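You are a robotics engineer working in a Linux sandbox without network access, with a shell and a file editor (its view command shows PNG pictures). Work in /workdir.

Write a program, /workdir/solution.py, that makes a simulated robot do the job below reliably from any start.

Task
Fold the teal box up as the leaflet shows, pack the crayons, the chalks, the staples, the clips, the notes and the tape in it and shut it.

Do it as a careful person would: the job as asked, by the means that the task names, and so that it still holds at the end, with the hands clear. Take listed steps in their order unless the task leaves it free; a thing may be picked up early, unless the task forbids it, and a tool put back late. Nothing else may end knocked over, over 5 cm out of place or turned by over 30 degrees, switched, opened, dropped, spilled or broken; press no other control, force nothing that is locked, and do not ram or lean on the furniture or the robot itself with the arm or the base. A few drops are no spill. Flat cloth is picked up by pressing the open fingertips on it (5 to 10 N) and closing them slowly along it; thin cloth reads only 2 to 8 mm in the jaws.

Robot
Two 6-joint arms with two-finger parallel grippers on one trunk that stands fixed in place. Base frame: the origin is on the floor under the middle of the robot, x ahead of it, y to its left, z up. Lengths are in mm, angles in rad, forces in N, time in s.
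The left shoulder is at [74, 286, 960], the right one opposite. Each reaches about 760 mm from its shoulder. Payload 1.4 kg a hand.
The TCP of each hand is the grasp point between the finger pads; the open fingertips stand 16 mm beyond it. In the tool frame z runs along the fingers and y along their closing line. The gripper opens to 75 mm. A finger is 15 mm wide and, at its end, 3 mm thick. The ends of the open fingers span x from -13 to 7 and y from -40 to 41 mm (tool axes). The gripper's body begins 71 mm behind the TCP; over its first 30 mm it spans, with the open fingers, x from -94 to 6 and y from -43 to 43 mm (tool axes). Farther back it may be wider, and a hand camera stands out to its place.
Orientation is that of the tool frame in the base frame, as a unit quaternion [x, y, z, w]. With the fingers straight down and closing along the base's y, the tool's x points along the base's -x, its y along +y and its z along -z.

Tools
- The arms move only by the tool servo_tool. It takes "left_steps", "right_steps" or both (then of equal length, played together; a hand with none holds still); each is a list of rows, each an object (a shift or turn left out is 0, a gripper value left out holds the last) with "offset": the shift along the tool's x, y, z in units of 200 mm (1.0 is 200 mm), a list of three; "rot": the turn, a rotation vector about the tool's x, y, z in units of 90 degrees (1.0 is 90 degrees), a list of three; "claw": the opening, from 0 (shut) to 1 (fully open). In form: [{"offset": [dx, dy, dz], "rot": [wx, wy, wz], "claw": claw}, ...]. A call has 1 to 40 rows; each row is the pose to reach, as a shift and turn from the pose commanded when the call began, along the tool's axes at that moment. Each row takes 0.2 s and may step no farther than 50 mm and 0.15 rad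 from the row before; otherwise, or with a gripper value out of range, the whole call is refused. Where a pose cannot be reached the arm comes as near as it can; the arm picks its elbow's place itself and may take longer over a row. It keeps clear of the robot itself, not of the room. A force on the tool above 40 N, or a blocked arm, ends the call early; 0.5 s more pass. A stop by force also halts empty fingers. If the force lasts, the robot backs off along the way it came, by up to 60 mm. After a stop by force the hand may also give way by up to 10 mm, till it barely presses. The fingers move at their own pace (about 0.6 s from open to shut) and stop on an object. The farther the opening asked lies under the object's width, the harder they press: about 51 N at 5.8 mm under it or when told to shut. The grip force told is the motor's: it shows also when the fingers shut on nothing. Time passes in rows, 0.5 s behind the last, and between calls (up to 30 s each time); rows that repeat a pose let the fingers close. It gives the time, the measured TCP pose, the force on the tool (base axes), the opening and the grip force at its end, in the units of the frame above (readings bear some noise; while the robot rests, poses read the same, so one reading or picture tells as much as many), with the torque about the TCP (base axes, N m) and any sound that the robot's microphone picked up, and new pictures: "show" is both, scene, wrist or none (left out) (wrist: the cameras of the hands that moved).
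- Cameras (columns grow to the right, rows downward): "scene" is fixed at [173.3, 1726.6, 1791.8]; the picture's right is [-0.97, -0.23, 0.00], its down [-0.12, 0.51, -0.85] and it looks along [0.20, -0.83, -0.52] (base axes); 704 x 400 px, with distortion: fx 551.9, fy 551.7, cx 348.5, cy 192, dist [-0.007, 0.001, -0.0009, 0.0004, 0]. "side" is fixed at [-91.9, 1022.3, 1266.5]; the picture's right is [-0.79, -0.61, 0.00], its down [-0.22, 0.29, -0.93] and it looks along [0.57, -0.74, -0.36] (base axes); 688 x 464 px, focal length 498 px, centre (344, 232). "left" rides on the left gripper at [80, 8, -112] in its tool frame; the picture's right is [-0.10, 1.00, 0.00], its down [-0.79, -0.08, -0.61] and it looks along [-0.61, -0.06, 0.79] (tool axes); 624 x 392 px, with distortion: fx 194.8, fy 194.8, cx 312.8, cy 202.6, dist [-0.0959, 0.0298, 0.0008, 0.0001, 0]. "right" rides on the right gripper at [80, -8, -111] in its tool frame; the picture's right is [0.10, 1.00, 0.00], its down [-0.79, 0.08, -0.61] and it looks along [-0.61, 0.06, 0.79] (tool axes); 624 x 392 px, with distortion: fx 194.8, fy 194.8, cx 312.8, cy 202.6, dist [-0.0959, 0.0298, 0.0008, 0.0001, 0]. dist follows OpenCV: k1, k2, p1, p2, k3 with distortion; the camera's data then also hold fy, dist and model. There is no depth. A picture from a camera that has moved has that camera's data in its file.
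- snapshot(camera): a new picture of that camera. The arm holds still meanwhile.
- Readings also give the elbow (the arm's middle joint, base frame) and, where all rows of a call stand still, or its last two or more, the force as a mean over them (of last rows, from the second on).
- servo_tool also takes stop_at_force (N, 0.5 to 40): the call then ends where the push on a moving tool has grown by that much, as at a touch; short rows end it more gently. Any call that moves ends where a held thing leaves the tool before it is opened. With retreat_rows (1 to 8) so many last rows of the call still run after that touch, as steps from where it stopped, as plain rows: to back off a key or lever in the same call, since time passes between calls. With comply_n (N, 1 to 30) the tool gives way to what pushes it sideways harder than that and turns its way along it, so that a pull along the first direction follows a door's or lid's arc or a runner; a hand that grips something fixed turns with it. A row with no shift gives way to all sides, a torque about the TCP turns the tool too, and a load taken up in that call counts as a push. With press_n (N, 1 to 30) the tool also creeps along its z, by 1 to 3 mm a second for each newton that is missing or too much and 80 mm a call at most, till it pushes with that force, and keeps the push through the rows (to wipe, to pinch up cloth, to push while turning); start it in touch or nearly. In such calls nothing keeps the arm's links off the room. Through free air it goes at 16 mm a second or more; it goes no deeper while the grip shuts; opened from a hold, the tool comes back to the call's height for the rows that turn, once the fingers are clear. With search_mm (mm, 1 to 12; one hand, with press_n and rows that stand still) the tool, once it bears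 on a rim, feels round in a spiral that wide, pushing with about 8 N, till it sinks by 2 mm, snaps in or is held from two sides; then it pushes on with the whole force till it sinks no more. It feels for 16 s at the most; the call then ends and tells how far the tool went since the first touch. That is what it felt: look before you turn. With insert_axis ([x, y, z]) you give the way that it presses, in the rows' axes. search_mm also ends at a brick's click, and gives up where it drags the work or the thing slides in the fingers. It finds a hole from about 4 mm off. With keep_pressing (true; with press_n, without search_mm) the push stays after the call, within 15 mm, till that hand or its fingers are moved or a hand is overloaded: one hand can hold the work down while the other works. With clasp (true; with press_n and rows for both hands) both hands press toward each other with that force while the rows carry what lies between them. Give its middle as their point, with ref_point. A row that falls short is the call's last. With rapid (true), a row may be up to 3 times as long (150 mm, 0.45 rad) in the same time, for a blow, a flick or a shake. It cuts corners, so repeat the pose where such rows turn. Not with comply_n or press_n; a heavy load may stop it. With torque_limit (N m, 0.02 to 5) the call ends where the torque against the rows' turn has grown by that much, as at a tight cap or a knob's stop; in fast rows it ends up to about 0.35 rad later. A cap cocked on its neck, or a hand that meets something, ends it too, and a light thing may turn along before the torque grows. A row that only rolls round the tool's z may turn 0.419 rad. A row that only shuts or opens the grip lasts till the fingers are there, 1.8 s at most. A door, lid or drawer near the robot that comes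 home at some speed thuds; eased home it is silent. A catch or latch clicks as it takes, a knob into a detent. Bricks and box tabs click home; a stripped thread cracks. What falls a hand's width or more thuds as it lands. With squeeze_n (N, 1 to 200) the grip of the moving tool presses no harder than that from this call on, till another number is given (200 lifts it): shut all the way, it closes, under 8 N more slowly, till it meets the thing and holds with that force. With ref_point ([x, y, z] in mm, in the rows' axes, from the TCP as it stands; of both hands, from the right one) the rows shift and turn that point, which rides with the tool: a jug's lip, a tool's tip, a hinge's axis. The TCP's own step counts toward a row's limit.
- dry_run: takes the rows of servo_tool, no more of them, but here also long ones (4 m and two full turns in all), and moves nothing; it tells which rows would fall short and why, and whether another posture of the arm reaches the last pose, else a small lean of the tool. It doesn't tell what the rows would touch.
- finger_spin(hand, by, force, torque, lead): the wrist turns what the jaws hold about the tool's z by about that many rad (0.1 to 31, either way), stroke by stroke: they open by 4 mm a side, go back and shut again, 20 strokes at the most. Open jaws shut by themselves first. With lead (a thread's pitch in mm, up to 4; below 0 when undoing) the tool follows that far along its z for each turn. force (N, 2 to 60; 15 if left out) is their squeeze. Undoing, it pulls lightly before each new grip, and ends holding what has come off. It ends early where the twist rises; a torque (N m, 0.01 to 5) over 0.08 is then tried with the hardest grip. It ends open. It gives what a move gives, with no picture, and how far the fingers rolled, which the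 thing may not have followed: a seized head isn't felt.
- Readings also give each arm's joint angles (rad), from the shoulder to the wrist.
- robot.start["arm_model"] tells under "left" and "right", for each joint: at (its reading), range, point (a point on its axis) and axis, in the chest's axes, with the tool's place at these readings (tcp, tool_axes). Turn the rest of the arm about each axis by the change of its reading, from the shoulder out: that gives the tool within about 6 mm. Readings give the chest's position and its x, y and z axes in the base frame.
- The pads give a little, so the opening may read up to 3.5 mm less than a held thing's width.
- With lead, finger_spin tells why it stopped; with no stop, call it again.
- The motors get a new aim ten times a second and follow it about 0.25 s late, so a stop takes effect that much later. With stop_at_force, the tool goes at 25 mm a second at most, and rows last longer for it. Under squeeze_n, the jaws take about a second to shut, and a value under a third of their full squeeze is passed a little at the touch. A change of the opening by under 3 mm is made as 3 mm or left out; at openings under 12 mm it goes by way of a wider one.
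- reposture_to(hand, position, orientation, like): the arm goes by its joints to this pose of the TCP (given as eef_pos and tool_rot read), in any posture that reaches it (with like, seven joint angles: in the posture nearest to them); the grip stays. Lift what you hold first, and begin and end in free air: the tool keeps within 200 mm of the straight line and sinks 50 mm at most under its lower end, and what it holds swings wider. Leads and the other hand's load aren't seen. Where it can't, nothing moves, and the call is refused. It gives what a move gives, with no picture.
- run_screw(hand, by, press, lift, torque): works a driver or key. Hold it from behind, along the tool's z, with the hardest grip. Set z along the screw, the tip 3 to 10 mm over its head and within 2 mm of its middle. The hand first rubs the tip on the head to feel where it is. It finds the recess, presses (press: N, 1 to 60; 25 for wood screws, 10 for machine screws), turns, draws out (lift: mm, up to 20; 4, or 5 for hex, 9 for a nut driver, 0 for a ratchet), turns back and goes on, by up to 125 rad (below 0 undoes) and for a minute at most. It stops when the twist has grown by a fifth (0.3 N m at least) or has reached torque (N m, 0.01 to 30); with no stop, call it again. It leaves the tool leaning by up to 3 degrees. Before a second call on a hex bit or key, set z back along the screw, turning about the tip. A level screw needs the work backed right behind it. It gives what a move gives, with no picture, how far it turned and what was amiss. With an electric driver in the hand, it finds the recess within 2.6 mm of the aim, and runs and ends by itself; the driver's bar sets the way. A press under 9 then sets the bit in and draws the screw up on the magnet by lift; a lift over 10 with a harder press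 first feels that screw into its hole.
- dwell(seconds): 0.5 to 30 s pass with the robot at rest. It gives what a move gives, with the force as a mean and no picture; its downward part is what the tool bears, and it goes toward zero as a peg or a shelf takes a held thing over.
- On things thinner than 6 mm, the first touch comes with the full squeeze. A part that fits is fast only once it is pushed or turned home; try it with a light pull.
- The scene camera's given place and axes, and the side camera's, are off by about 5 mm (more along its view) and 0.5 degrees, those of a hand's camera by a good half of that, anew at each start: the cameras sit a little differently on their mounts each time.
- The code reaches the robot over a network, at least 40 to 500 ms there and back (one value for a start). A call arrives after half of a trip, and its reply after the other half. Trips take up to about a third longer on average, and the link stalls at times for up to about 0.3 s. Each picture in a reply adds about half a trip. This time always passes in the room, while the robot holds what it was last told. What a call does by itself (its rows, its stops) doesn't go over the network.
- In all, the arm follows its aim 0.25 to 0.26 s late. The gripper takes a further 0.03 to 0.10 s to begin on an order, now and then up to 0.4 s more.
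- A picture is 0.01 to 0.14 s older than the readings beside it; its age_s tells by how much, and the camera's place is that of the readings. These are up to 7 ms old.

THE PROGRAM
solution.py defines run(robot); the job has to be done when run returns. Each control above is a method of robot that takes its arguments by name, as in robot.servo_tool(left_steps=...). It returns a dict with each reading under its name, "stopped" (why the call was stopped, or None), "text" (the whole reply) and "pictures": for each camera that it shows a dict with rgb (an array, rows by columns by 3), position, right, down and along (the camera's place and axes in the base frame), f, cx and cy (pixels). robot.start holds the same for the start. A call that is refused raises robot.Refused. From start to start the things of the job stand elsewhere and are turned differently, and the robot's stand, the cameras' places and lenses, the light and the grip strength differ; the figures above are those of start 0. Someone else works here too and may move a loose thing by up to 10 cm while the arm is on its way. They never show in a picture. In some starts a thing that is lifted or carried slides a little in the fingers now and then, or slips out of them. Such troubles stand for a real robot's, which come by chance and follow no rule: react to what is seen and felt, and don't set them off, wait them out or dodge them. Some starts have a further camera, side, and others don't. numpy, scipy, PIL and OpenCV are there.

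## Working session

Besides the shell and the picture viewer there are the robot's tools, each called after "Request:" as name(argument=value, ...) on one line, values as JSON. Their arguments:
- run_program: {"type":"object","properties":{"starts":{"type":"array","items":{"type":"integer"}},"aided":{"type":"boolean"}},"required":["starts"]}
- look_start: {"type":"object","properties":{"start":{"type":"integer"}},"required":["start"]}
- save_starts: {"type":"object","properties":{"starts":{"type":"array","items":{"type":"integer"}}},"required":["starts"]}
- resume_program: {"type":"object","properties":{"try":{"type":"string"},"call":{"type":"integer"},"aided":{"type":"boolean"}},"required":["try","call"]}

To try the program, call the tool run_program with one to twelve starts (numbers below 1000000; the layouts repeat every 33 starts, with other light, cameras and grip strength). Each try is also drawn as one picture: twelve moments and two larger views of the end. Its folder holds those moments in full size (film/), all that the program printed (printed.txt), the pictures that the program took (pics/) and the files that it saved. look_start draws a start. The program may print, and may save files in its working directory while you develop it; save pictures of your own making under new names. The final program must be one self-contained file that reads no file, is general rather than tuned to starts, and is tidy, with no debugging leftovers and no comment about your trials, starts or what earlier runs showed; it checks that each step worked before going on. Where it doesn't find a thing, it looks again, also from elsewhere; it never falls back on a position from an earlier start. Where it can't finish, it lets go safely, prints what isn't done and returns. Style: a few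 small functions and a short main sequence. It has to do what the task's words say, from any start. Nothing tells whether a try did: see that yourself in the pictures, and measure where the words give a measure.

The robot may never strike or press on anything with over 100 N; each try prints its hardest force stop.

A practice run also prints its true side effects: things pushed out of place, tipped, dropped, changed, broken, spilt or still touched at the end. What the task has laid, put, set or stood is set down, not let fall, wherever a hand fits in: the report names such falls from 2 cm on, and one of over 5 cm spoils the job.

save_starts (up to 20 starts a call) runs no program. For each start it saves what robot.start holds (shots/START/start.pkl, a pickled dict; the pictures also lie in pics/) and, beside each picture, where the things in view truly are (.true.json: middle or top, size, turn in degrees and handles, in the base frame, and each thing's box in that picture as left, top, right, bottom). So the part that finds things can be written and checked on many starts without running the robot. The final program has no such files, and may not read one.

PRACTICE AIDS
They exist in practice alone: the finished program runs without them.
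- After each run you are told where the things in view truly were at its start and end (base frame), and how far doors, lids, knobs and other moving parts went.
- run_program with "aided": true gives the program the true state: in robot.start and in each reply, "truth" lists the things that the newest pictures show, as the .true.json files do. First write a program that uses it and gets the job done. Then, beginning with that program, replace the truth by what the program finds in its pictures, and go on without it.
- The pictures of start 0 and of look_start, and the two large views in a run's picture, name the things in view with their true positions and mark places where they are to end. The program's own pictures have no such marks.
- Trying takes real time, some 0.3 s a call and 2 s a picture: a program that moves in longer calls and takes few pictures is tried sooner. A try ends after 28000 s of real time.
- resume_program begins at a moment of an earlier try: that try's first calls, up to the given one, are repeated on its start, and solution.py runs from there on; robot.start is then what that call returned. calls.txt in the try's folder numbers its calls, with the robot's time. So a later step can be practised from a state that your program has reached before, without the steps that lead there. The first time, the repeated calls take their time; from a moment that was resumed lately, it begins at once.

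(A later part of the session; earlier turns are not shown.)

Request:
resume_program(try="061_start15", call=305, aided=true)

```text
start 15: the program crashed; ended at 735 s after 47 calls; force stops 0; side effects: pack left side is still touched; pack left back ear is still touched; picture: runs/063_start15/film.png
truly, at the start (base frame, mm): teal box middle [409.0, 184.0, 741.0], turned -99.0 degrees; crayons middle [448.0, -168.0, 761.0], turned 40.0 degrees; teal box inside top [410.0, 183.0, 743.0], turned -99.0 degrees; chalks middle [532.0, -97.0, 761.0], turned 40.0 degrees; staples middle [504.0, -235.0, 760.0], turned 40.0 degrees; clips middle [589.0, -165.0, 761.0], turned 40.0 degrees; notes middle [561.0, -303.0, 761.0], turned 40.0 degrees; tape middle [645.0, -232.0, 761.0], turned 40.0 degrees; teal box right front ear middle [290.0, 73.0, 741.0], turned to -0.0 degrees (shut 90.0, open 0.0); teal box right side middle [387.0, 56.0, 741.0], turned to 0.0 degrees (shut 90.0, open 0.0); teal box front wall middle [313.0, 200.0, 741.0], turned to -0.0 degrees (shut 90.0, open 0.0); teal box wall top middle [288.0, 204.0, 741.0], turned to -0.0 degrees (shut 90.0, open 0.0); teal box inner wall middle [263.0, 208.0, 741.0], turned to -0.0 degrees (shut 90.0, open 0.0); teal box right back ear middle [482.0, 41.0, 741.0], turned to 0.0 degrees (shut 90.0, open 0.0); teal box back wall middle [504.0, 168.0, 741.0], turned to -0.0 degrees (shut 90.0, open 0.0); teal box left front ear middle [332.0, 327.0, 741.0], turned to -0.0 degrees (shut 90.0, open 0.0)
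truly, at the end (base frame, mm): teal box middle [129.0, 175.0, 111.0], turned 29.0 degrees; crayons middle [448.0, -168.0, 761.0], turned 40.0 degrees; teal box inside top [129.0, 173.0, 110.0], turned 29.0 degrees; chalks middle [532.0, -97.0, 761.0], turned 40.0 degrees; staples middle [504.0, -235.0, 760.0], turned 40.0 degrees; clips middle [589.0, -165.0, 761.0], turned 40.0 degrees; notes middle [561.0, -303.0, 761.0], turned 40.0 degrees; tape middle [645.0, -232.0, 761.0], turned 40.0 degrees; order board middle [547.0, -200.0, 746.0], turned 40.0 degrees
truly, parts that move: teal box right front ear turns from 90 (shut) to 0 (open) degrees: -0 at the start, -0 to -0 on the way, -0 at the end; teal box right side turns from 90 (shut) to 0 (open) degrees: 0 at the start, 0 to 90.2 on the way, 90.2 at the end; teal box front wall turns from 90 (shut) to 0 (open) degrees: -0 at the start, -0 to 89.6 on the way, 89.4 at the end; teal box wall top turns from 90 (shut) to 0 (open) degrees: -0 at the start, -0 to 86.3 on the way, 86.3 at the end; teal box inner wall turns from 90 (shut) to 0 (open) degrees: -0 at the start, -0 to 104.3 on the way, 92.8 at the end; teal box right back ear turns from 90 (shut) to 0 (open) degrees: 0 at the start, -44.9 to 0 on the way, -44.9 at the end; teal box back wall turns from 90 (shut) to 0 (open) degrees: -0 at the start, -0.6 to 3.1 on the way, 3.1 at the end; teal box left front ear turns from 90 (shut) to 0 (open) degrees: -0 at the start, -0 to -0 on the way, -0 at the end
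| ls:90 lbe:-42 wt:86 iw:93 fw:89 box 482,137,742 -88 t0
318 seel ok 0.94/0.03 d[-1.3  3.3 -0.3] fw:90 wt:90 iw:90 rs:90 rfe:90 rbe:-46 ls:90 lfe:90 lbe:-42 | ls:90 lbe:-42 wt:86 iw:93 fw:89 box 311,78,742 -76 t0
   left choose 0
321 seel ok 0.95/0.01 d[-0.5  1.4  0.3] fw:90 wt:90 iw:90 rs:90 rfe:90 rbe:-46 ls:90 lfe:90 lbe:-42 | lbe:-42 ls:90 wt:86 iw:93 fw:89 box 311,78,742 -76 t0
326 ear l [-131.2   94.8   13.6] F [-1.3  0.4 10.5] o 2.2 lbe:-42 ls:90 iw:93 wt:86 fw:89 box 311,78,742 -76 t0
329 ear l [-77.9  42.1  12.8] F [2.4 2.5 8.5] o 2.2 lbe:22 bw:2 ls:92 iw:93 wt:86 box 283,296,744 161 t2
331 ear l [-72.   64.   12.5] F [-2.9 -3.8  6.5] o 2.2 lbe:-16 ls:89 bw:3 iw:93 wt:86 box 232,262,746 -176 t3
  ! 332 ['heard: thud']
334 seel BAD 0.00/0.00 d[ 0. -0. -0.] fw:90 wt:90 iw:90 rs:90 rfe:90 rbe:-46 ls:90 lfe:90 lbe:-60 |  box 132,177,110 29 t142
337 seel BAD 0.00/0.33 d[ 0. -0. -0.] fw:90 wt:90 iw:90 rs:90 rfe:90 rbe:-46 ls:90 lfe:90 lbe:-60 |  box 129,175,111 29 t142
340 seel BAD 0.00/0.00 d[ 0. -0. -0.] fw:90 wt:90 iw:90 rs:90 rfe:90 rbe:-46 ls:90 lfe:90 lbe:-60 |  box 129,175,111 29 t142
343 seel BAD 0.00/0.65 d[ 0. -0. -0.] fw:90 wt:90 iw:90 rs:90 rfe:90 rbe:-46 ls:90 lfe:90 lbe:-60 |  box 129,175,111 29 t142
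346 seel BAD 0.00/13.00 d[ 0. -0. -0.] fw:90 wt:90 iw:90 rs:90 rfe:90 rbe:-46 ls:90 lfe:90 lbe:-60 |  box 129,175,111 29 t142
349 seel BAD 0.00/0.57 d[ 0. -0. -0.] fw:90 wt:90 iw:90 rs:90 rfe:90 rbe:-46 ls:90 lfe:90 lbe:-60 |  box 129,175,111 29 t142
352 seel BAD 0.00/0.00 d[ 0. -0. -0.] fw:90 wt:90 iw:90 rs:90 rfe:90 rbe:-46 ls:90 lfe:90 lbe:-60 |  box 129,175,111 29 t142
Traceback (most recent call last):
  File "solution.py", line 7, in run
    turn_ear(job,'left back ear',['right back ear'])
    ~~~~~~~~^^^^^^^^^^^^^^^^^^^^^^^^^^^^^^^^^^^^^^^^
  File "/workdir/sol.py", line 1033, in turn_ear
    work_on(job, name, (-60, 100), 68, step)
    ~~~~~~~^^^^^^^^^^^^^^^^^^^^^^^^^^^^^^^^^
  File "/workdir/sol.py", line 887, in work_on
    look(job, arm, {name: span})
    ~~~~^^^^^^^^^^^^^^^^^^^^^^^^
  File "/workdir/sol.py", line 680, in look
    overview(job, arm, spans)
    ~~~~~~~~^^^^^^^^^^^^^^^^^
  File "/workdir/sol.py", line 673, in overview
    raise Failed('the box was lost from sight')
sol.Failed: the box was lost from sight
```

```bash
cd /workdir; ls; wc -l src/*.py src_old/*.py
```

```text
__pycache__
bench.py
cal1.pkl
cal1.py
cal2.py
cases.py
dbg.py
dv.py
ex_ear.py
feas.py
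kin.py
kin0.py
kp.py
lay.py
lay2.py
mk.py
mock.py
mont.py
outl.pkl
outl.py
pics
plan.py
runs
shots
sol.py
solution.py
src
src_old
start0
t1.py
up.py
v
xl.py
    94 src/a_geom.py
    73 src/b_view.py
   199 src/c_box.py
   226 src/d_arm.py
   154 src/e_look.py
     3 src/e_map.py
   130 src/f_plan.py
   140 src/g_fold.py
     6 src/z_dev.py
    84 src_old/a_geom.py
    73 src_old/b_view.py
   199 src_old/c_box.py
   222 src_old/d_arm.py
   127 src_old/e_look.py
    59 src_old/f_carry.py
   138 src_old/f_fold.py
   136 src_old/g_tray.py
     6 src_old/z_dev.py
  2069 total
```

```bash
cd /workdir; cat src/a_geom.py src/b_view.py src/c_box.py
```

```text
"""Fold a mailer box up from its flat blank, pack six things in it and shut it.

Lengths are in mm, forces in N and angles in degrees (joints in rad).  The box frame lies on the table under the
middle of the box's floor, with y toward the lid.  The hands' cameras measure the box before and after each step.
"""
import collections
import contextlib
import itertools

import cv2
import numpy as np
from numpy.linalg import inv, norm
from scipy.ndimage import map_coordinates
from scipy.optimize import least_squares, minimize
from scipy.spatial import ConvexHull
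from scipy.spatial.transform import Rotation

X, Y, Z = np.eye(3)
TABLE = 740.0


class Failed(Exception):
    """A step did not work, even when tried again."""


class Stopped(Exception):
    """A move ended early."""


# ---------------------------------------------------------------- geometry

def rot(vector):
    return cv2.Rodrigues(np.asarray(vector, float))[0]


def rotvec(matrix):
    return Rotation.from_matrix(matrix).as_rotvec()


def pose(matrix=np.eye(3), point=(0, 0, 0)):
    result = np.eye(4)
    result[:3, :3], result[:3, 3] = matrix, point
    return result


def shift(x, y, z):
    return pose(point=(x, y, z))


def turn(axis, angle, about=(0, 0, 0)):
    matrix = rot(np.multiply(axis, np.radians(angle)))
    return pose(matrix, about - matrix @ about)


def apply(frame, points):
    return np.asarray(points, float) @ frame[:3, :3].T + frame[:3, 3]


def spots_at(poses, points):
    """The points as carried by each of the poses."""
    return np.swapaxes(poses[..., :3, :3] @ np.transpose(points) + poses[..., :3, 3:], -1, -2)


def blend(a, b, part):
    return pose(a[:3, :3] @ rot(rotvec(a[:3, :3].T @ b[:3, :3]) * part), a[:3, 3] + (b[:3, 3] - a[:3, 3]) * part)


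def apart(a, b):
    """The distance and the angle between two poses."""
    return norm(a[:3, 3] - b[:3, 3]), np.degrees(norm(rotvec(a[:3, :3].T @ b[:3, :3])))


def on_table(x, y, yaw):
    return shift(x, y, TABLE) @ turn(Z, yaw)


def heading(vector):
    return np.degrees(np.arctan2(vector[1], vector[0]))


def place_of(frame):
    return np.array([frame[0, 3], frame[1, 3], heading(frame[:, 0])])


def wrap(angle):
    return (angle + 180) % 360 - 180


def cos_sin(angle):
    return np.cos(np.radians(angle)), np.sin(np.radians(angle))


def unit(vectors):
    return vectors / np.maximum(norm(vectors, axis=-1, keepdims=True), 1e-9)
# ---------------------------------------------------------------- pictures

class View:
    """A picture with its lens and its camera's pose."""

    def __init__(self, picture):
        axes = np.array([picture['right'], picture['down'], picture['along']], float).T
        self.pose = pose(Rotation.from_matrix(axes).as_matrix(), picture['position'])
        self.focal = np.array([picture['f'], picture.get('fy', picture['f'])])
        self.centre = np.array([picture['cx'], picture['cy']])
        self.dist = np.array(picture.get('dist', np.zeros(5)), float)
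        self.rgb = cv2.GaussianBlur(np.asarray(picture['rgb'], np.float32), (0, 0), 0.8)
        red, green, blue = cv2.split(self.rgb)
        self.tint = green - red
        self.purity = self.tint / (green + red + 8)
        self.teal = (self.purity > 0.22) & (blue > 0.65 * green) & (blue < 1.45 * green)
        self.clear = np.ones(self.teal.shape, np.uint8)

    def project(self, points):
        """Pixels of points given in the camera's frame."""
        flat = np.clip(points[..., :2] / np.maximum(points[..., 2:], 1e-3), -3, 3)
        x, y = flat[..., 0], flat[..., 1]
        k1, k2, p1, p2, k3 = self.dist
        r = x * x + y * y
        gain = 1 + r * (k1 + r * (k2 + r * k3))
        bent = [x * gain + 2 * p1 * x * y + p2 * (r + 2 * x * x), y * gain + 2 * p2 * x * y + p1 * (r + 2 * y * y)]
        return np.stack(bent, -1) * self.focal + self.centre

    def rays(self, pixels):
        flat = ((np.asarray(pixels, float) - self.centre) / self.focal).reshape(-1, 1, 2)
        flat = cv2.undistortPointsIter(flat, np.eye(3), self.dist, None, None, (cv2.TERM_CRITERIA_COUNT, 12, 0))[:, 0]
        return np.c_[flat, np.ones(len(flat))]

    def on_plane(self, pixels, height):
        """Where the pixels' rays meet a level plane."""
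        rays = self.rays(pixels) @ self.pose[:3, :3].T
        return self.pose[:3, 3] + rays * ((height - self.pose[2, 3]) / np.minimum(rays[:, 2:], -1e-3))

    def outline(self, points, along, outward):
        """Pixels of outline points and the outward normals there."""
        pixels = self.project(points)
        normals = unit(self.project(points + along) - pixels)[:, ::-1] * [1, -1]
        return pixels, normals * np.sign(((self.project(points + outward) - pixels) * normals).sum(1))[:, None]


def sample(image, pixels, order=1):
    return map_coordinates(image, [pixels[..., 1], pixels[..., 0]], order=order, output=np.float32)


def find_edges(image, pixels, normals, reach, gate=None):
    """Seek along each normal where the image falls most steeply; give that pixel and the fall."""
    steps = np.arange(-reach - 1, reach + 1.01, 0.5)
    spots = pixels[:, None] + normals[:, None] * steps[:, None]
    fall = sample(image, spots - normals[:, None]) - sample(image, spots + normals[:, None])
    allowed = 1 if gate is None else gate(spots - 2 * normals[:, None], spots + 2 * normals[:, None])
    best = (fall * allowed * (1 - 0.5 * (steps / reach) ** 2))[:, 2:-2].argmax(1) + 2
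    rows = np.arange(len(pixels))
    near = best[:, None] + np.arange(-2, 3)
    weights = np.maximum(fall[rows[:, None], near], 0) ** 3 + 1e-9
    offsets = (steps[near] * weights).sum(1) / weights.sum(1)
    return pixels + normals * offsets[:, None], (fall * allowed)[rows, best]


def settle(misses, start, slack, scale):
    """Robust least squares on pixel misses, each unknown held near zero within its slack; gives its spread too."""
    x = np.array(start, float)
    for _ in range(3):
        miss = misses(x)
        slopes = np.array([(misses(x + 0.01 * step) - miss) / 0.01 for step in np.eye(len(x))])
        weighted = slopes / (1 + (miss / scale) ** 2) / (2 * scale) ** 2
        spread = inv(weighted @ slopes.T + np.diag(slack ** -2.0))
        x = x - spread @ (weighted @ miss + x / slack ** 2)
    return x, np.sqrt(np.diag(spread))
# ---------------------------------------------------------------- the box and how it is seen

CARD = 3.0


def mirrored(half):
    return half + [(-x, y) for x, y in reversed(half)]


def blank():
    """The panels: name -> parent, outward direction, distance of the hinge, outline."""
    panels = {
        'floor': (None, Y, 0, mirrored([(106.5, -74), (106.5, 74)])),
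        'front wall': ('floor', -Y, 74, mirrored([(106.5, -119.1), (106.5, -74)])),
        'wall top': ('front wall', -Y, 119.1, mirrored([(103.9, -125.9), (103.9, -119.1)])),
        'inner wall': ('wall top', -Y, 125.9, mirrored(
            [(42, -169), (42, -172), (77, -172), (77, -169), (101.3, -169), (103.7, -125.9)])),
        'back wall': ('floor', Y, 74, mirrored([(106.5, 74), (106.5, 118.8)])),
        'lid': ('back wall', Y, 118.8, mirrored([(102.3, 118.8), (102.3, 257)])),
        'tuck': ('lid', Y, 257, mirrored([(97.8, 257), (85.4, 294.1)]))}
    right = {
        'side': ('floor', X, 106.5, [(106.5, -70.7), (152, -70.7), (152, 70.7), (106.5, 70.7)]),
        'front ear': ('side', -Y, 70.7, [(109.5, -70.7), (109.5, -129.4), (140, -129.4), (150, -109.7), (150, -70.7)]),
        'back ear': ('side', Y, 70.7, [(150, 70.7), (150, 103.6), (140, 123.3), (109.5, 123.3), (109.5, 70.7)]),
        'wing': ('lid', X, 102.3, [(102.3, 126), (112, 130.5), (121, 137), (130.5, 149.5), (139.2, 166.8),
                                   (139.2, 236), (102.3, 251.2)])}
    for side, sign in (('right ', 1), ('left ', -1)):
        for name, (parent, outward, hinge, outline) in right.items():
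            panels[side + name] = (side + parent if parent == 'side' else parent, outward * [sign, 1, 1], hinge,
                                   [(sign * x, y) for x, y in outline[::sign]])
    return panels


PANELS = blank()
NAMES = list(PANELS)
SLOTS = [[(x, -70), (x, -65), (x + 36.5, -65), (x + 36.5, -70)] for x in (-77.5, 41)]


def panel_map():
    """Which panel lies where in the flat blank, in cells of a quarter millimetre."""
    cells = np.full((2000, 1300), 255, np.uint8)
    for index, outline in [*enumerate(panel[3] for panel in PANELS.values()), *((255, slot) for slot in SLOTS)]:
        cv2.fillPoly(cells, [np.int32((np.add(outline, [162, 190]) * 4).round())], index)
    return cells


def rim_points():
    """Points along the panels' rims in the flat blank: their panels, places and directions."""
    found = []
    for index, outline in [*enumerate(panel[3] for panel in PANELS.values()), *((0, slot) for slot in SLOTS)]:
        corners = np.c_[outline, np.full(len(outline), CARD / 2)]
        for a, b in zip(corners, np.roll(corners, -1, 0)):
            count = int(norm(b - a) / 5) if norm(b - a) > 9 else 0
            found += [(index, a + (b - a) * (k + 0.5) / count, unit(b - a)) for k in range(count)]
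    return map(np.array, zip(*found))


def owners(points):
    """The panels in which these points of the flat blank lie."""
    cells = np.clip((points[:, :2] + [162, 190]) * 4 + 0.5, 0, [1299, 1999]).astype(int)
    return PANEL_MAP[cells[:, 1], cells[:, 0]]


PANEL_MAP = panel_map()
RIM_PANEL, RIM_POINT, RIM_ALONG = rim_points()
RIM_CREASE = owners(RIM_POINT + np.cross(RIM_ALONG, Z)) < 255


def borne_by(names):
    """The numbers of these panels and of all that hang on them."""
    found = set(names)
    for name, (parent, *_) in PANELS.items():
        found |= {name} if parent in found else set()
    return [NAMES.index(name) for name in found]


def panel_frames(angles):
    """For each panel, the pose that takes it from the flat blank to its place in the box frame."""
    frames = {None: np.eye(4)}
    for name, (parent, outward, hinge, _) in PANELS.items():
        axis = [outward[1], -outward[0], 0]
        frames[name] = frames[parent] @ turn(axis, angles[name], outward * hinge + Z * CARD / 2)
    return np.array([frames[name] for name in NAMES])


def carried(frames, points, weight=1):
    return np.einsum('nij,nj->ni', frames[:, :3, :3], points) + weight * frames[:, :3, 3]


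def cast(frames, rays):
    """For rays from the frames' origin: the depth at which each meets the card, and whether on a teal face."""
    depth, teal = np.full(len(rays), np.inf), np.zeros(len(rays), bool)
    for index, back in enumerate(inv(frames)):
        eye, local = back[:3, 3], rays @ back[:3, :3].T
        for layer, level in enumerate(np.linspace(0, CARD, 3)[::-1 if eye[2] > CARD / 2 else 1]):
            reach = (level - eye[2]) / (local[:, 2] + 1e-9)
            hit = (owners(eye + local * reach[:, None]) == index) & (reach > 0) & (reach < depth)
            depth[hit], teal[hit] = reach[hit], layer == 0 and abs(eye[2] - CARD / 2) > CARD / 2
    return depth, teal


def visible_rim(view, frames):
    """The rim points where a teal face should be seen to end: panels, places in the blank, pixels, normals."""
    facing = np.sign(inv(frames)[:, 2, 3] - CARD / 2)[RIM_PANEL]
    flat, own = RIM_POINT + np.outer(facing, Z) * CARD / 2, frames[RIM_PANEL]
    points = carried(own, flat)
    pixels, normals = view.outline(points, carried(own, RIM_ALONG, 0), carried(own, np.cross(RIM_ALONG, Z), 0))
    depth, inside = cast(frames, view.rays(pixels - 1.5 * normals))
    beyond, outside = cast(frames, view.rays(pixels + normals))
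    good = inside & ~outside & (abs(depth - points[:, 2]) < 10) & (points[:, 2] > 30)
    good &= (sample(view.clear, pixels, 0) > 0) & (np.isinf(beyond) | ~RIM_CREASE)
    return RIM_PANEL[good], flat[good], pixels[good], normals[good]


def teal_edges(view, pixels, normals, reach):
    """Seek where the teal ends along each normal; gives that pixel and whether there is such an edge."""
    def gate(inner, outer):
        purity = sample(view.purity, inner)
        return (purity > 0.22) & (sample(view.purity, outer) < 0.7 * purity) & (sample(view.clear, outer, 0) > 0)

    edges, fall = find_edges(view.tint, pixels, normals, reach, gate)
    return edges, fall > 4


def fit_box(view, frame, angles, loose, reaches, pivot, tilt, unknown=()):
    """Fit the box's pose and its loose angles (name -> slack) to the teal edges, but for those of unknown panels.

    Gives the pose, the angles, the spreads of the unknowns and the share of the expected edges that was found.
    """
    def state(x):
        moved = frame @ shift(*(pivot + x[3:6])) @ pose(rot(np.radians(x[:3]))) @ shift(*-pivot)
        return moved, {**angles, **{name: angles[name] + change for name, change in zip(loose, x[6:])}}

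    def frames_of(x):
        moved, bent = state(x)
        return inv(view.pose) @ moved @ panel_frames(bent)

    slack = np.r_[tilt, tilt, 10, 30, 30, 5 * tilt, list(loose.values())]
    x, spread, share = 0 * slack, slack, 0
    for reach in reaches:
        panels, flat, pixels, normals = visible_rim(view, frames_of(x))
        edges, good = teal_edges(view, pixels, normals, reach)
        good &= ~np.isin(panels, borne_by(unknown))
        if good.sum() < 25:
            return frame, angles, slack, 0

        def misses(x):
            return ((view.project(carried(frames_of(x)[panels], flat)) - edges) * normals).sum(1)[good]

        x, spread = settle(misses, x, slack, reach / 4)
        share = (abs(misses(x)) < 1.2).sum() / len(good)
    return *state(x), spread, share


class Coverage:
    """The teal in a view, on a coarse grid round the box."""

    def __init__(self, view, frame):
        pixels = np.argwhere(view.clear[::4, ::4])[:, ::-1] * 4
        self.rays, self.camera = view.rays(pixels), inv(view.pose) @ frame
        self.teal = view.teal[pixels[:, 1], pixels[:, 0]]
        self.near = (abs(apply(inv(frame), view.on_plane(pixels, TABLE)) - Y * 60) < [190, 270, 50]).all(1)

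    def mismatch(self, angles):
        """In how many spots teal is missing on the card or shows beside it, and in how many the card is in view."""
        depth, expected = cast(self.camera @ panel_frames(angles), self.rays)
        return np.where(self.teal, np.isinf(depth) & self.near, expected).sum(), max(expected.sum(), 1)


def scan(view, frame, angles, name, span):
    """The angle of one panel, within a span, that the picture bears out best."""
    coverage = Coverage(view, frame)

    def evidence(angle):
        bent = {**angles, name: angle}
        found = teal_edges(view, *visible_rim(view, coverage.camera @ panel_frames(bent))[2:], 2.5)[1]
        return found.sum() - 0.6 * (~found).sum() - 0.25 * coverage.mismatch(bent)[0]

    return max(np.arange(span[0], span[1] + 1, 4.0), key=evidence)


def search_box(views, angles, places):
    """The place on the table (x, y, yaw), at or near one of those given, where the card covers most teal."""
    rows, columns = np.mgrid[20:2000:56, 20:1300:56].reshape(2, -1)
    owner = PANEL_MAP[rows, columns]
    flat = np.c_[columns / 4 - 162, rows / 4 - 190, 0 * rows + CARD / 2][owner < 255]
    points = carried(panel_frames(angles)[owner[owner < 255]], flat)
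    maps = [cv2.GaussianBlur(np.float32(view.teal * 1.3 - 0.3) * view.clear, (0, 0), 2) for view in views]

    def cover(place):
        return sum(sample(image, view.project(apply(inv(view.pose) @ on_table(*place), points))).mean()
                   for view, image in zip(views, maps)) / len(views)

    tries = [minimize(lambda place: -cover(place), start, method='Nelder-Mead',
                      options={'initial_simplex': start + np.vstack([np.zeros(3), np.diag([20, 20, 10])]),
                               'xatol': 0.5, 'fatol': 1})
             for start in np.array(sorted(places, key=cover)[-6:], float)]
    best = min(tries, key=lambda result: result.fun)
    return best.x, -best.fun
```

```bash
cd /workdir; cat src/d_arm.py src/e_look.py src/e_map.py
```

```text
# ---------------------------------------------------------------- the arms

JOINTS = [0, 1, 3, 4, 5, 6]
STIFFNESS = np.array([80, 80, 80, 10, 10, 10]) * 1e3         # N mm per rad
STICTION = np.array([4.5, 13, 10, 9, 7.5, 7.5]) / 1e3        # rad by which a joint trails its command
FINGER_END, JAWS = 16.0, 75.0
FINGER_OUTLINE = np.array([(-27.1, 0, -28), (-6.8, 0, -2), (5.2, 0, 0), (5.2, 3.1, 0), (5, 5.6, -14), (5, 8.7, -30)])
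FINGER = np.array([(x, y, z) for xs, ys, z in (((-7, 5), (0, 3), 0), ((-70, 6), (0, 20), -76)) for x in xs for y in ys])
BODY = np.array(list(itertools.product((-94, 8), (-45, 45), (-74, -150))))
CAMERA = np.array(list(itertools.product((55, 105), (-30, 30), (-111, -151))))

Aim = collections.namedtuple('Aim', 'pose gap push', defaults=(None, None, (0, 0, 0)))


def hand_parts(gap):
    """The corners of the fingers, the gripper's body and the camera, in the frame of the fingertips."""
    return [(FINGER + Y * gap / 2) * [1, side, 1] for side in (1, -1)] + [BODY, CAMERA]


def pointing(point, yaw, pitch=0, roll=0):
    """The fingertips at a point, pointing down and by pitch toward yaw."""
    return pose(Rotation.from_euler('ZYZ', [yaw, 180 - pitch, roll], degrees=True).as_matrix(), point)


class Arm:
    """One arm: its kinematics, what was learnt of its errors and what it was last told.  Poses are the fingertips'."""

    def __init__(self, start, name):
        model = start['arm_model'][name]
        chest = np.round(start['chest position'], -1)
        self.name = name
        self.axes = unit(np.array(model['axis'])[JOINTS])
        self.pivots = np.array(model['point'])[JOINTS] + chest
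        self.rest = np.array(model['at'])[JOINTS]
        self.low, self.high = np.array(model['range'])[JOINTS].T
        tool = Rotation.from_matrix(np.array(model['tool_axes']).T).as_matrix()
        self.home = pose(tool, model['tcp'] + chest) @ shift(0, 0, FINGER_END)
        self.shoulder = np.r_[self.pivots[0, :2], self.pivots[1, 2]]
        self.offsets = np.zeros(6)
        self.gap = JAWS
        self.note(start)
        self.restart(start)
        self.mount = inv(self.command @ shift(0, 0, FINGER_END)) @ View(start['pictures'][name]).pose

    def note(self, reply):
        self.read = np.array(reply[self.name + '_joint angles'])[JOINTS]
        self.opening = reply[self.name + '_opening']
        self.force = np.array(reply[self.name + '_wrist_force'])

    def restart(self, reply):
        """Go on from the measured pose, as the robot does after a stop."""
        self.command = pose(Rotation.from_quat(reply[self.name + '_tool_rot']).as_matrix(), reply[self.name + '_eef_pos'])
        self.joints, self.lead, self.push = self.read, np.zeros(6), np.zeros(3)
        self.goal = self.tip()

    def forward(self, joints):
        """The nominal pose at these joints, and how its point moves with each."""
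        frame, axes, pivots = np.eye(4), [], []
        for axis, pivot, angle in zip(self.axes, self.pivots, np.degrees(joints - self.rest)):
            axes.append(frame[:3, :3] @ axis)
            pivots.append(apply(frame, pivot))
            frame = frame @ turn(axis, angle, pivot)
        frame = frame @ self.home
        return frame, np.cross(axes, frame[:3, 3] - pivots)

    def tip(self, joints=None):
        return self.forward((self.read if joints is None else joints) + self.offsets)[0]

    def solve(self, poses):
        """The joints for each of the poses, and how much room each leaves to the arm's limits (rad)."""
        sign, upper, fore, bend = np.sign(self.axes[0, 2]), 264.0, 252.2, 0.2402
        across, along = poses[..., :3, 0], poses[..., :3, 2]
        wrist = poses[..., :3, 3] - 44 * across - (166.4 + FINGER_END) * along - self.shoulder
        out = unit(wrist * [1, 1, 0])
        slope = np.arctan2((along * out).sum(-1), along[..., 2]) % (2 * np.pi)
        normal = out * np.cos(slope)[..., None] - Z * np.sin(slope)[..., None]
        radius = norm(wrist[..., :2], axis=-1) - 20 - 74 * np.sin(slope)
        height = wrist[..., 2] - 74 * np.cos(slope)
        stretch = (radius ** 2 + height ** 2 - upper ** 2 - fore ** 2) / (2 * upper * fore)
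        elbow = np.arccos(np.clip(stretch, -1, 1))
        lift = np.arctan2(radius, height) - np.arctan2(fore * np.sin(elbow), upper + fore * np.cos(elbow))
        roll = np.arctan2((across * np.cross(along, normal)).sum(-1), (across * normal).sum(-1))
        joints = np.stack([sign * np.arctan2(out[..., 1], out[..., 0]), lift, elbow + bend, slope - lift - elbow - bend,
                           np.arccos(sign * (along * np.cross(Z, out)).sum(-1)), sign * roll], -1) - self.offsets
        room = np.minimum(joints - self.low, self.high - joints).min(-1)
        return joints, np.minimum(room, 2 * (0.98 - stretch))

    def room(self, poses):
        """The room that each pose leaves to the arm's limits and to the robot's own trunk."""
        nearest = spots_at(poses, np.vstack([BODY, CAMERA, [-90, 0, -250]]))[..., 0].min(-1)
        return np.minimum(self.solve(poses)[1], (np.minimum(nearest + 100, poses[..., 0, 3]) - 260) / 100)

    def nearest(self, target):
        """The joints for a pose, the hand leaning and rolling just as much as it takes to get there."""
        leans = np.radians(np.r_[0:70:0.25, 0:-50:-0.25])
        poses = np.repeat(target[None], len(leans), 0)
        side = unit(np.cross(target[:3, 3] - self.shoulder, Z))
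        poses[:, :3, :3] = Rotation.from_rotvec(np.outer(leans, side)).as_matrix() @ target[:3, :3]
        for _ in range(2):
            roll = self.solve(poses)[0][:, 5]
            excess = (roll - np.clip(roll, self.low[5] + 0.04, self.high[5] - 0.04)) * np.sign(self.axes[0, 2])
            poses[:, :3, :3] = poses[:, :3, :3] @ Rotation.from_rotvec(np.outer(-excess, Z)).as_matrix()
        joints, room = self.solve(poses)
        return np.clip(joints[np.argmin(abs(leans) + 1e3 * np.maximum(0.02 - room, 0))], self.low, self.high)

    def line(self, aims, step):
        """Rows of joints, gap and push that go straight from aim to aim, by step mm at a time."""
        rows = []
        for target, gap, push in aims:
            target, push = self.goal if target is None else target, np.array(push, float)
            self.gap = self.gap if gap is None else gap
            distance, angle = apart(self.goal, target)
            count = int(np.ceil(max(distance / step, angle / min(7, 0.6 * step), norm(push - self.push) / 3, 1)))
            rows += [(self.nearest(blend(self.goal, target, part)), self.gap, self.push + (push - self.push) * part)
                     for part in np.arange(1, count + 1) / count]
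            self.goal, self.push = target, push
        return rows

    def swing(self, target, gap=None):
        """Rows that go to a pose joint by joint, never lower than at either end."""
        ends = np.array([self.nearest(self.goal), self.nearest(target)])
        self.goal, self.push, self.gap = self.tip(ends[1]), np.zeros(3), self.gap if gap is None else gap
        heights = [self.tip(joints)[2, 3] for joints in ends]
        count = int(np.ceil(max(apart(self.tip(ends[0]), self.goal)[0] / 35, np.ptp(ends, axis=0).max() / 0.11, 1)))
        rows = []
        for part in np.arange(1, count + 1) / count:
            joints = ends[0] + (ends[1] - ends[0]) * part
            sag = heights[0] + (heights[1] - heights[0]) * part - self.tip(joints)[2, 3]
            rows.append((self.nearest(shift(0, 0, sag) @ self.tip(joints)) if sag > 1 else joints, self.gap, self.push))
        return rows

    def give(self, joints, push):
        """How far the soft joints give under a push, short of where the robot would take the arm for blocked."""
        slopes = self.forward(joints)[1]
        bend = slopes @ push / STIFFNESS
        return bend * min(1, 110 / max(norm(bend @ slopes), 1))

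    def order(self, joints, push):
        """The pose to command so that the soft joints come to these angles and press with this force."""
        self.lead = np.clip(self.lead + 3 * (joints - self.joints), -STICTION, STICTION)
        self.joints = joints
        asked = joints + self.lead + self.give(joints, push)
        return self.forward(np.clip(asked, self.low + 0.006, self.high - 0.006))[0] @ shift(0, 0, -FINGER_END)

    def strained(self, aim):
        """Where the fingertips are with this aim, and where they are told to go so as to push."""
        joints = self.nearest(aim.pose)
        return self.tip(joints), self.tip(joints + self.give(joints, aim.push))

    def view(self, picture):
        """The hand camera's picture, placed by the corrected kinematics and with the hand itself masked."""
        view = View(picture)
        view.pose = self.tip() @ self.mount
        for corners in hand_parts(self.opening)[:3]:
            cv2.fillConvexPoly(view.clear, cv2.convexHull(np.int32(view.project(apply(inv(self.mount), corners)))), 0)
        view.clear = cv2.erode(view.clear, np.ones((7, 7), np.uint8), borderValue=0)
        return view

    def fit_mount(self, views):
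        """Correct the camera's place on the hand by where the open fingers show in these pictures."""
        dark = -np.mean([view.rgb.max(2) for view in views], 0)
        corners = FINGER_OUTLINE + Y * self.opening / 2
        pieces = [(a + (b - a) * part, unit(b - a)) for a, b in zip(corners, corners[1:])
                  for part in (np.linspace(0.15, 0.85, 6) if norm(b - a) > 5 else [0.5])]
        points, along = (np.vstack([part, part * [1, -1, 1]]) for part in map(np.array, zip(*pieces)))
        points, along, change = apply(inv(self.mount), points), along @ self.mount[:3, :3], np.zeros(3)
        outward = np.cross(unit(points), along) * np.repeat([-1, 1], len(pieces))[:, None]
        for reach in (12, 8, 4, 2):
            pixels, normals = views[0].outline(points - change, along, outward)
            edges, fall = find_edges(dark, pixels, normals, reach)
            change = settle(lambda x: ((views[0].project(points - x) - edges) * normals).sum(1)[fall > 6],
                            change, np.full(3, 4.0), reach / 8)[0]
        self.mount = self.mount @ shift(*change)


class Rig:
    """Both arms, moved through the robot's calls."""

    def __init__(self, robot):
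        self.robot = robot
        self.left, self.right = self.arms = [Arm(robot.start, name) for name in ('left', 'right')]

    def play(self, tracks, **options):
        """Play each arm's rows together; gives the number of clicks heard."""
        count = max(map(len, tracks.values()))
        orders, last = [], {arm: arm.command for arm in tracks}
        for index in range(count):
            rows = {arm: rows[min(index, len(rows) - 1)] for arm, rows in tracks.items()}
            ahead = {arm: arm.order(joints, push) for arm, (joints, _, push) in rows.items()}
            pieces = 1 + int(max(max(np.divide(apart(last[arm], ahead[arm]), (48, 8.2))) for arm in tracks))
            orders += [{arm: (blend(last[arm], ahead[arm], (k + 1) / pieces), rows[arm][1]) for arm in tracks}
                       for k in range(pieces)]
            last = ahead
        clicks = 0
        for index in range(0, len(orders), 40):
            batch, steps = orders[index:index + 40], {}
            for arm in tracks:
                moves = [(inv(arm.command) @ order[arm][0], order[arm][1]) for order in batch]
                steps[arm.name + '_steps'] = [
                    {'offset': list(move[:3, 3] / 200), 'rot': list(rotvec(move[:3, :3]) / (np.pi / 2)),
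                     'claw': float(np.clip(gap / JAWS, 0, 1))} for move, gap in moves]
                arm.command = batch[-1][arm][0]
            reply = self.robot.servo_tool(**steps, **options)
            clicks += reply['text'].count('click')
            stopped = 'now the measured one' in reply['text']
            for arm in self.arms:
                arm.note(reply)
                if stopped:
                    arm.restart(reply)
            if stopped or 'out of reach' in reply['text']:
                raise Stopped
        return clicks

    def anchor(self, arm):
        """Tell the arm its whole pose anew: after a stop it is not known exactly what it aims at."""
        arm.note(self.robot.reposture_to(
            hand=arm.name, position=list(arm.command[:3, 3]), like=list(np.insert(arm.read, 2, 0)),
            orientation=list(Rotation.from_matrix(arm.command[:3, :3]).as_quat())))

    def move(self, arm, aims, step=25, **options):
        return self.play({arm: arm.line(aims, step)}, **options)

    def picture(self, arm):
        """What a hand's camera sees once the arm has come to rest."""
        arm.note(self.robot.dwell(seconds=0.5))
        return arm.view(self.robot.snapshot(camera=arm.name)['pictures'][arm.name])
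# ---------------------------------------------------------------- looking at the box

class Job(Rig):
    """The rig with what is known of the box and its surroundings."""

    def __init__(self, robot):
        super().__init__(robot)
        self.frame = on_table(400, 200, -90)
        self.angles = dict.fromkeys(NAMES, 0.0)
        self.edge, self.clearing = None, None

    def local(self, arm):
        """An arm's fingertips in the box frame."""
        return inv(self.frame) @ arm.tip()

    def panel(self, name, changes={}):
        """A panel's pose in the box frame, with some angles changed."""
        return panel_frames({**self.angles, **changes})[NAMES.index(name)]

    def rim(self):
        return carried(panel_frames(self.angles)[RIM_PANEL], RIM_POINT)

    def raised(self, but=()):
        """Points on the rims of the panels that stand off the table, in the box frame."""
        wanted = (self.rim()[:, 2] > 8) & ~np.isin(RIM_PANEL, [NAMES.index(name) for name in but])
        return np.vstack([self.rim()[wanted][::2], -Z * 1e3])

    def travel(self, arm, target, gap=None):
        """Go to a pose, by way of a height at which the hand clears the box unless it is near."""
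        top = 0 if max(apart(arm.goal, target)) < 20 else TABLE + max(self.rim()[:, 2].max(), 40) + 35
        start, end = (shift(0, 0, max(top - spot[2, 3], 0)) @ spot for spot in (arm.goal, target))
        self.play({arm: arm.line([Aim(start)], 35) + arm.swing(end, gap) + arm.line([Aim(target)], 35)})

    def aims(self, poses, gap=None, down=0):
        return [Aim(self.frame @ local, gap, -down * Z) for local in poses]

    def from_shoulder(self, arm, point, pitch=0, roll=0):
        """The pose in the box frame at a point of it, leaning away from the arm's shoulder."""
        return pointing(point, heading(point - apply(inv(self.frame), arm.shoulder)), pitch, roll)


def measure(job, arm, view, spans={}, tilt=1.0):
    """Update the box's pose and angles from a view, seeking some anew within their spans; tells whether it showed."""
    pivot, place = job.local(arm)[:3, 3], place_of(job.frame)
    for attempt in range(2):
        angles = {**job.angles, **{name: np.clip(job.angles[name], *span) for name, span in spans.items()}}
        if attempt:
            around = itertools.product(range(-120, 121, 30), range(-120, 121, 30), range(-36, 37, 12))
            place = search_box([view], angles, place + np.array(list(around)))[0]
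        frame = fit_box(view, on_table(*place), angles, {}, (24, 16, 8, 4), pivot, tilt, spans)[0]
        for name, span in spans.items():
            angles[name] = scan(view, frame, angles, name, span)
        loose = {name: 4 if name in spans else 2 for name in NAMES if name in spans or 4 < abs(angles[name]) != 90}
        frame, angles, spread, share = fit_box(view, on_table(*place_of(frame)), angles, loose, (8, 6, 4, 2), pivot, tilt)
        wrong, seen = Coverage(view, frame).mismatch(angles)
        if share - 4 * wrong / seen > 0.55 and spread[3:6].max() < 4:
            panels, _, pixels, normals = visible_rim(view, inv(view.pose) @ frame @ panel_frames(angles))
            found = panels[teal_edges(view, pixels, normals, 2)[1]]
            shown = all((found == NAMES.index(name)).sum() >= 7 for name in spans)
            job.frame, job.angles = frame, angles if shown else job.angles
            return shown
    return False


def overview(job, arm, spans={}):
    """Look at the box, or at the panels in question, from one place after another till they show."""
    chosen = np.isin(RIM_PANEL, [NAMES.index(name) for name in spans or ['floor']])
    middle = job.rim()[chosen].mean(0) * [0.8, 0.8, 1]
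    for height, pitch, roll in ((130, 10, 0), (110, 10, 70), (110, 10, -70), (230, 20, 0), (230, 25, 50), (230, 25, -50)):
        job.travel(arm, job.frame @ job.from_shoulder(arm, middle + Z * height, pitch, roll), JAWS)
        if measure(job, arm, job.picture(arm), spans):
            return
    raise Failed('the box was lost from sight')


def look(job, arm, spans={}):
    """Measure the box from where the hand is, or else from above; tells by how much it was off there."""
    here, before = arm.goal[:3, 3], job.frame
    if not measure(job, arm, job.picture(arm), spans):
        overview(job, arm, spans)
    return norm(apply(job.frame @ inv(before), here) - here)


def hover(job, arm, local, gap, height=60):
    """Bring the hand over a pose in the box frame, measuring the box from there till it stays put."""
    for _ in range(4):
        job.travel(arm, job.frame @ shift(0, 0, height) @ local, gap)
        if look(job, arm) < 12:
            return job.travel(arm, job.frame @ shift(0, 0, height) @ local, gap)
    raise Failed('the box does not lie still')


def park(job, arm):
    side = np.sign(arm.shoulder[1])
    spot = pointing(arm.shoulder + [210, 90 * side, -20], 20 * side)
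    if apart(arm.goal, spot)[0] > 20:
        job.travel(arm, spot)


def recover(job):
    """After a stop: let go, raise the hands that are near the box, and tell each arm its pose anew."""
    for arm in job.arms:
        rise = max(TABLE + 150 - arm.goal[2, 3], 0)
        for aims in ([Aim(None, min(arm.opening + 25, JAWS))] * 3, [Aim(shift(0, 0, rise) @ arm.goal)]) * (rise > 0):
            with contextlib.suppress(Stopped):
                job.move(arm, aims, squeeze_n=200)
    for arm in job.arms:
        job.anchor(arm)


def find_blank(job):
    """Find the flat blank in the first pictures, or else in new ones from above the table."""
    pictures = job.robot.start['pictures']
    views = [arm.view(pictures[arm.name]) for arm in job.arms]
    views += [View(picture) for name, picture in pictures.items() if name not in ('left', 'right')]
    places = list(itertools.product(range(250, 650, 50), range(-400, 500, 50), range(0, 360, 20)))
    for yaw in (-25, 0, -50, None):
        place, cover = search_box(views, job.angles, places)
        if cover > 0.4:
            job.frame = on_table(*place)
            return
        if yaw is not None:
            job.travel(job.left, pointing(job.left.shoulder + apply(turn(Z, yaw), [330, 0, 40]), yaw, 25))
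            views = [job.picture(job.left)]
    raise Failed('the box was not found')


def calibrate(job):
    """Learn both cameras' mounts and both arms' joint offsets from pictures of the flat blank."""
    seen = []
    for arm, side in zip(job.arms, (1, -1)):
        views = []
        for back, height, pitch, roll in ((0, 170, 15, 0), (20, 110, 10, 60), (0, 100, 40, 10), (60, 120, 10, -60)):
            point = Z * height + back * unit(apply(inv(job.frame), arm.shoulder) * [1, 1, 0])
            job.travel(arm, job.frame @ job.from_shoulder(arm, point, pitch, roll * side), JAWS)
            views.append(job.picture(arm))
            if measure(job, arm, views[-1], tilt=4):
                seen.append((arm, arm.read, inv(job.frame) @ views[-1].pose, place_of(job.frame)))
                job.frame = on_table(*place_of(job.frame))
        arm.fit_mount(views)
        park(job, arm)
    if any(sum(sight[0] is arm for sight in seen) < 2 for arm in job.arms):
        return False

    def misses(x):
        job.left.offsets, job.right.offsets = x[:6] / 20, x[6:12] / 20
        pairs = [(arm.tip(read), on_table(*x[12:]) @ camera @ inv(arm.mount)) for arm, read, camera, _ in seen]
        return np.concatenate([x[:12]] + [np.r_[(a - b)[:3, 3], 200 * rotvec(a[:3, :3] @ b[:3, :3].T)] for a, b in pairs])

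    best = least_squares(misses, np.r_[np.zeros(12), seen[0][3]], loss='soft_l1', f_scale=2).x
    job.frame, worst = on_table(*best[12:]), abs(misses(best)[12:]).max()
    for arm in job.arms:
        arm.goal = arm.tip(arm.joints)
    return worst < 6
# ---------------------------------------------------------------- the table

MAP_CORNER, MAP_CELL, MAP_SHAPE = np.array([0, -600]), 4, (250, 350)
```

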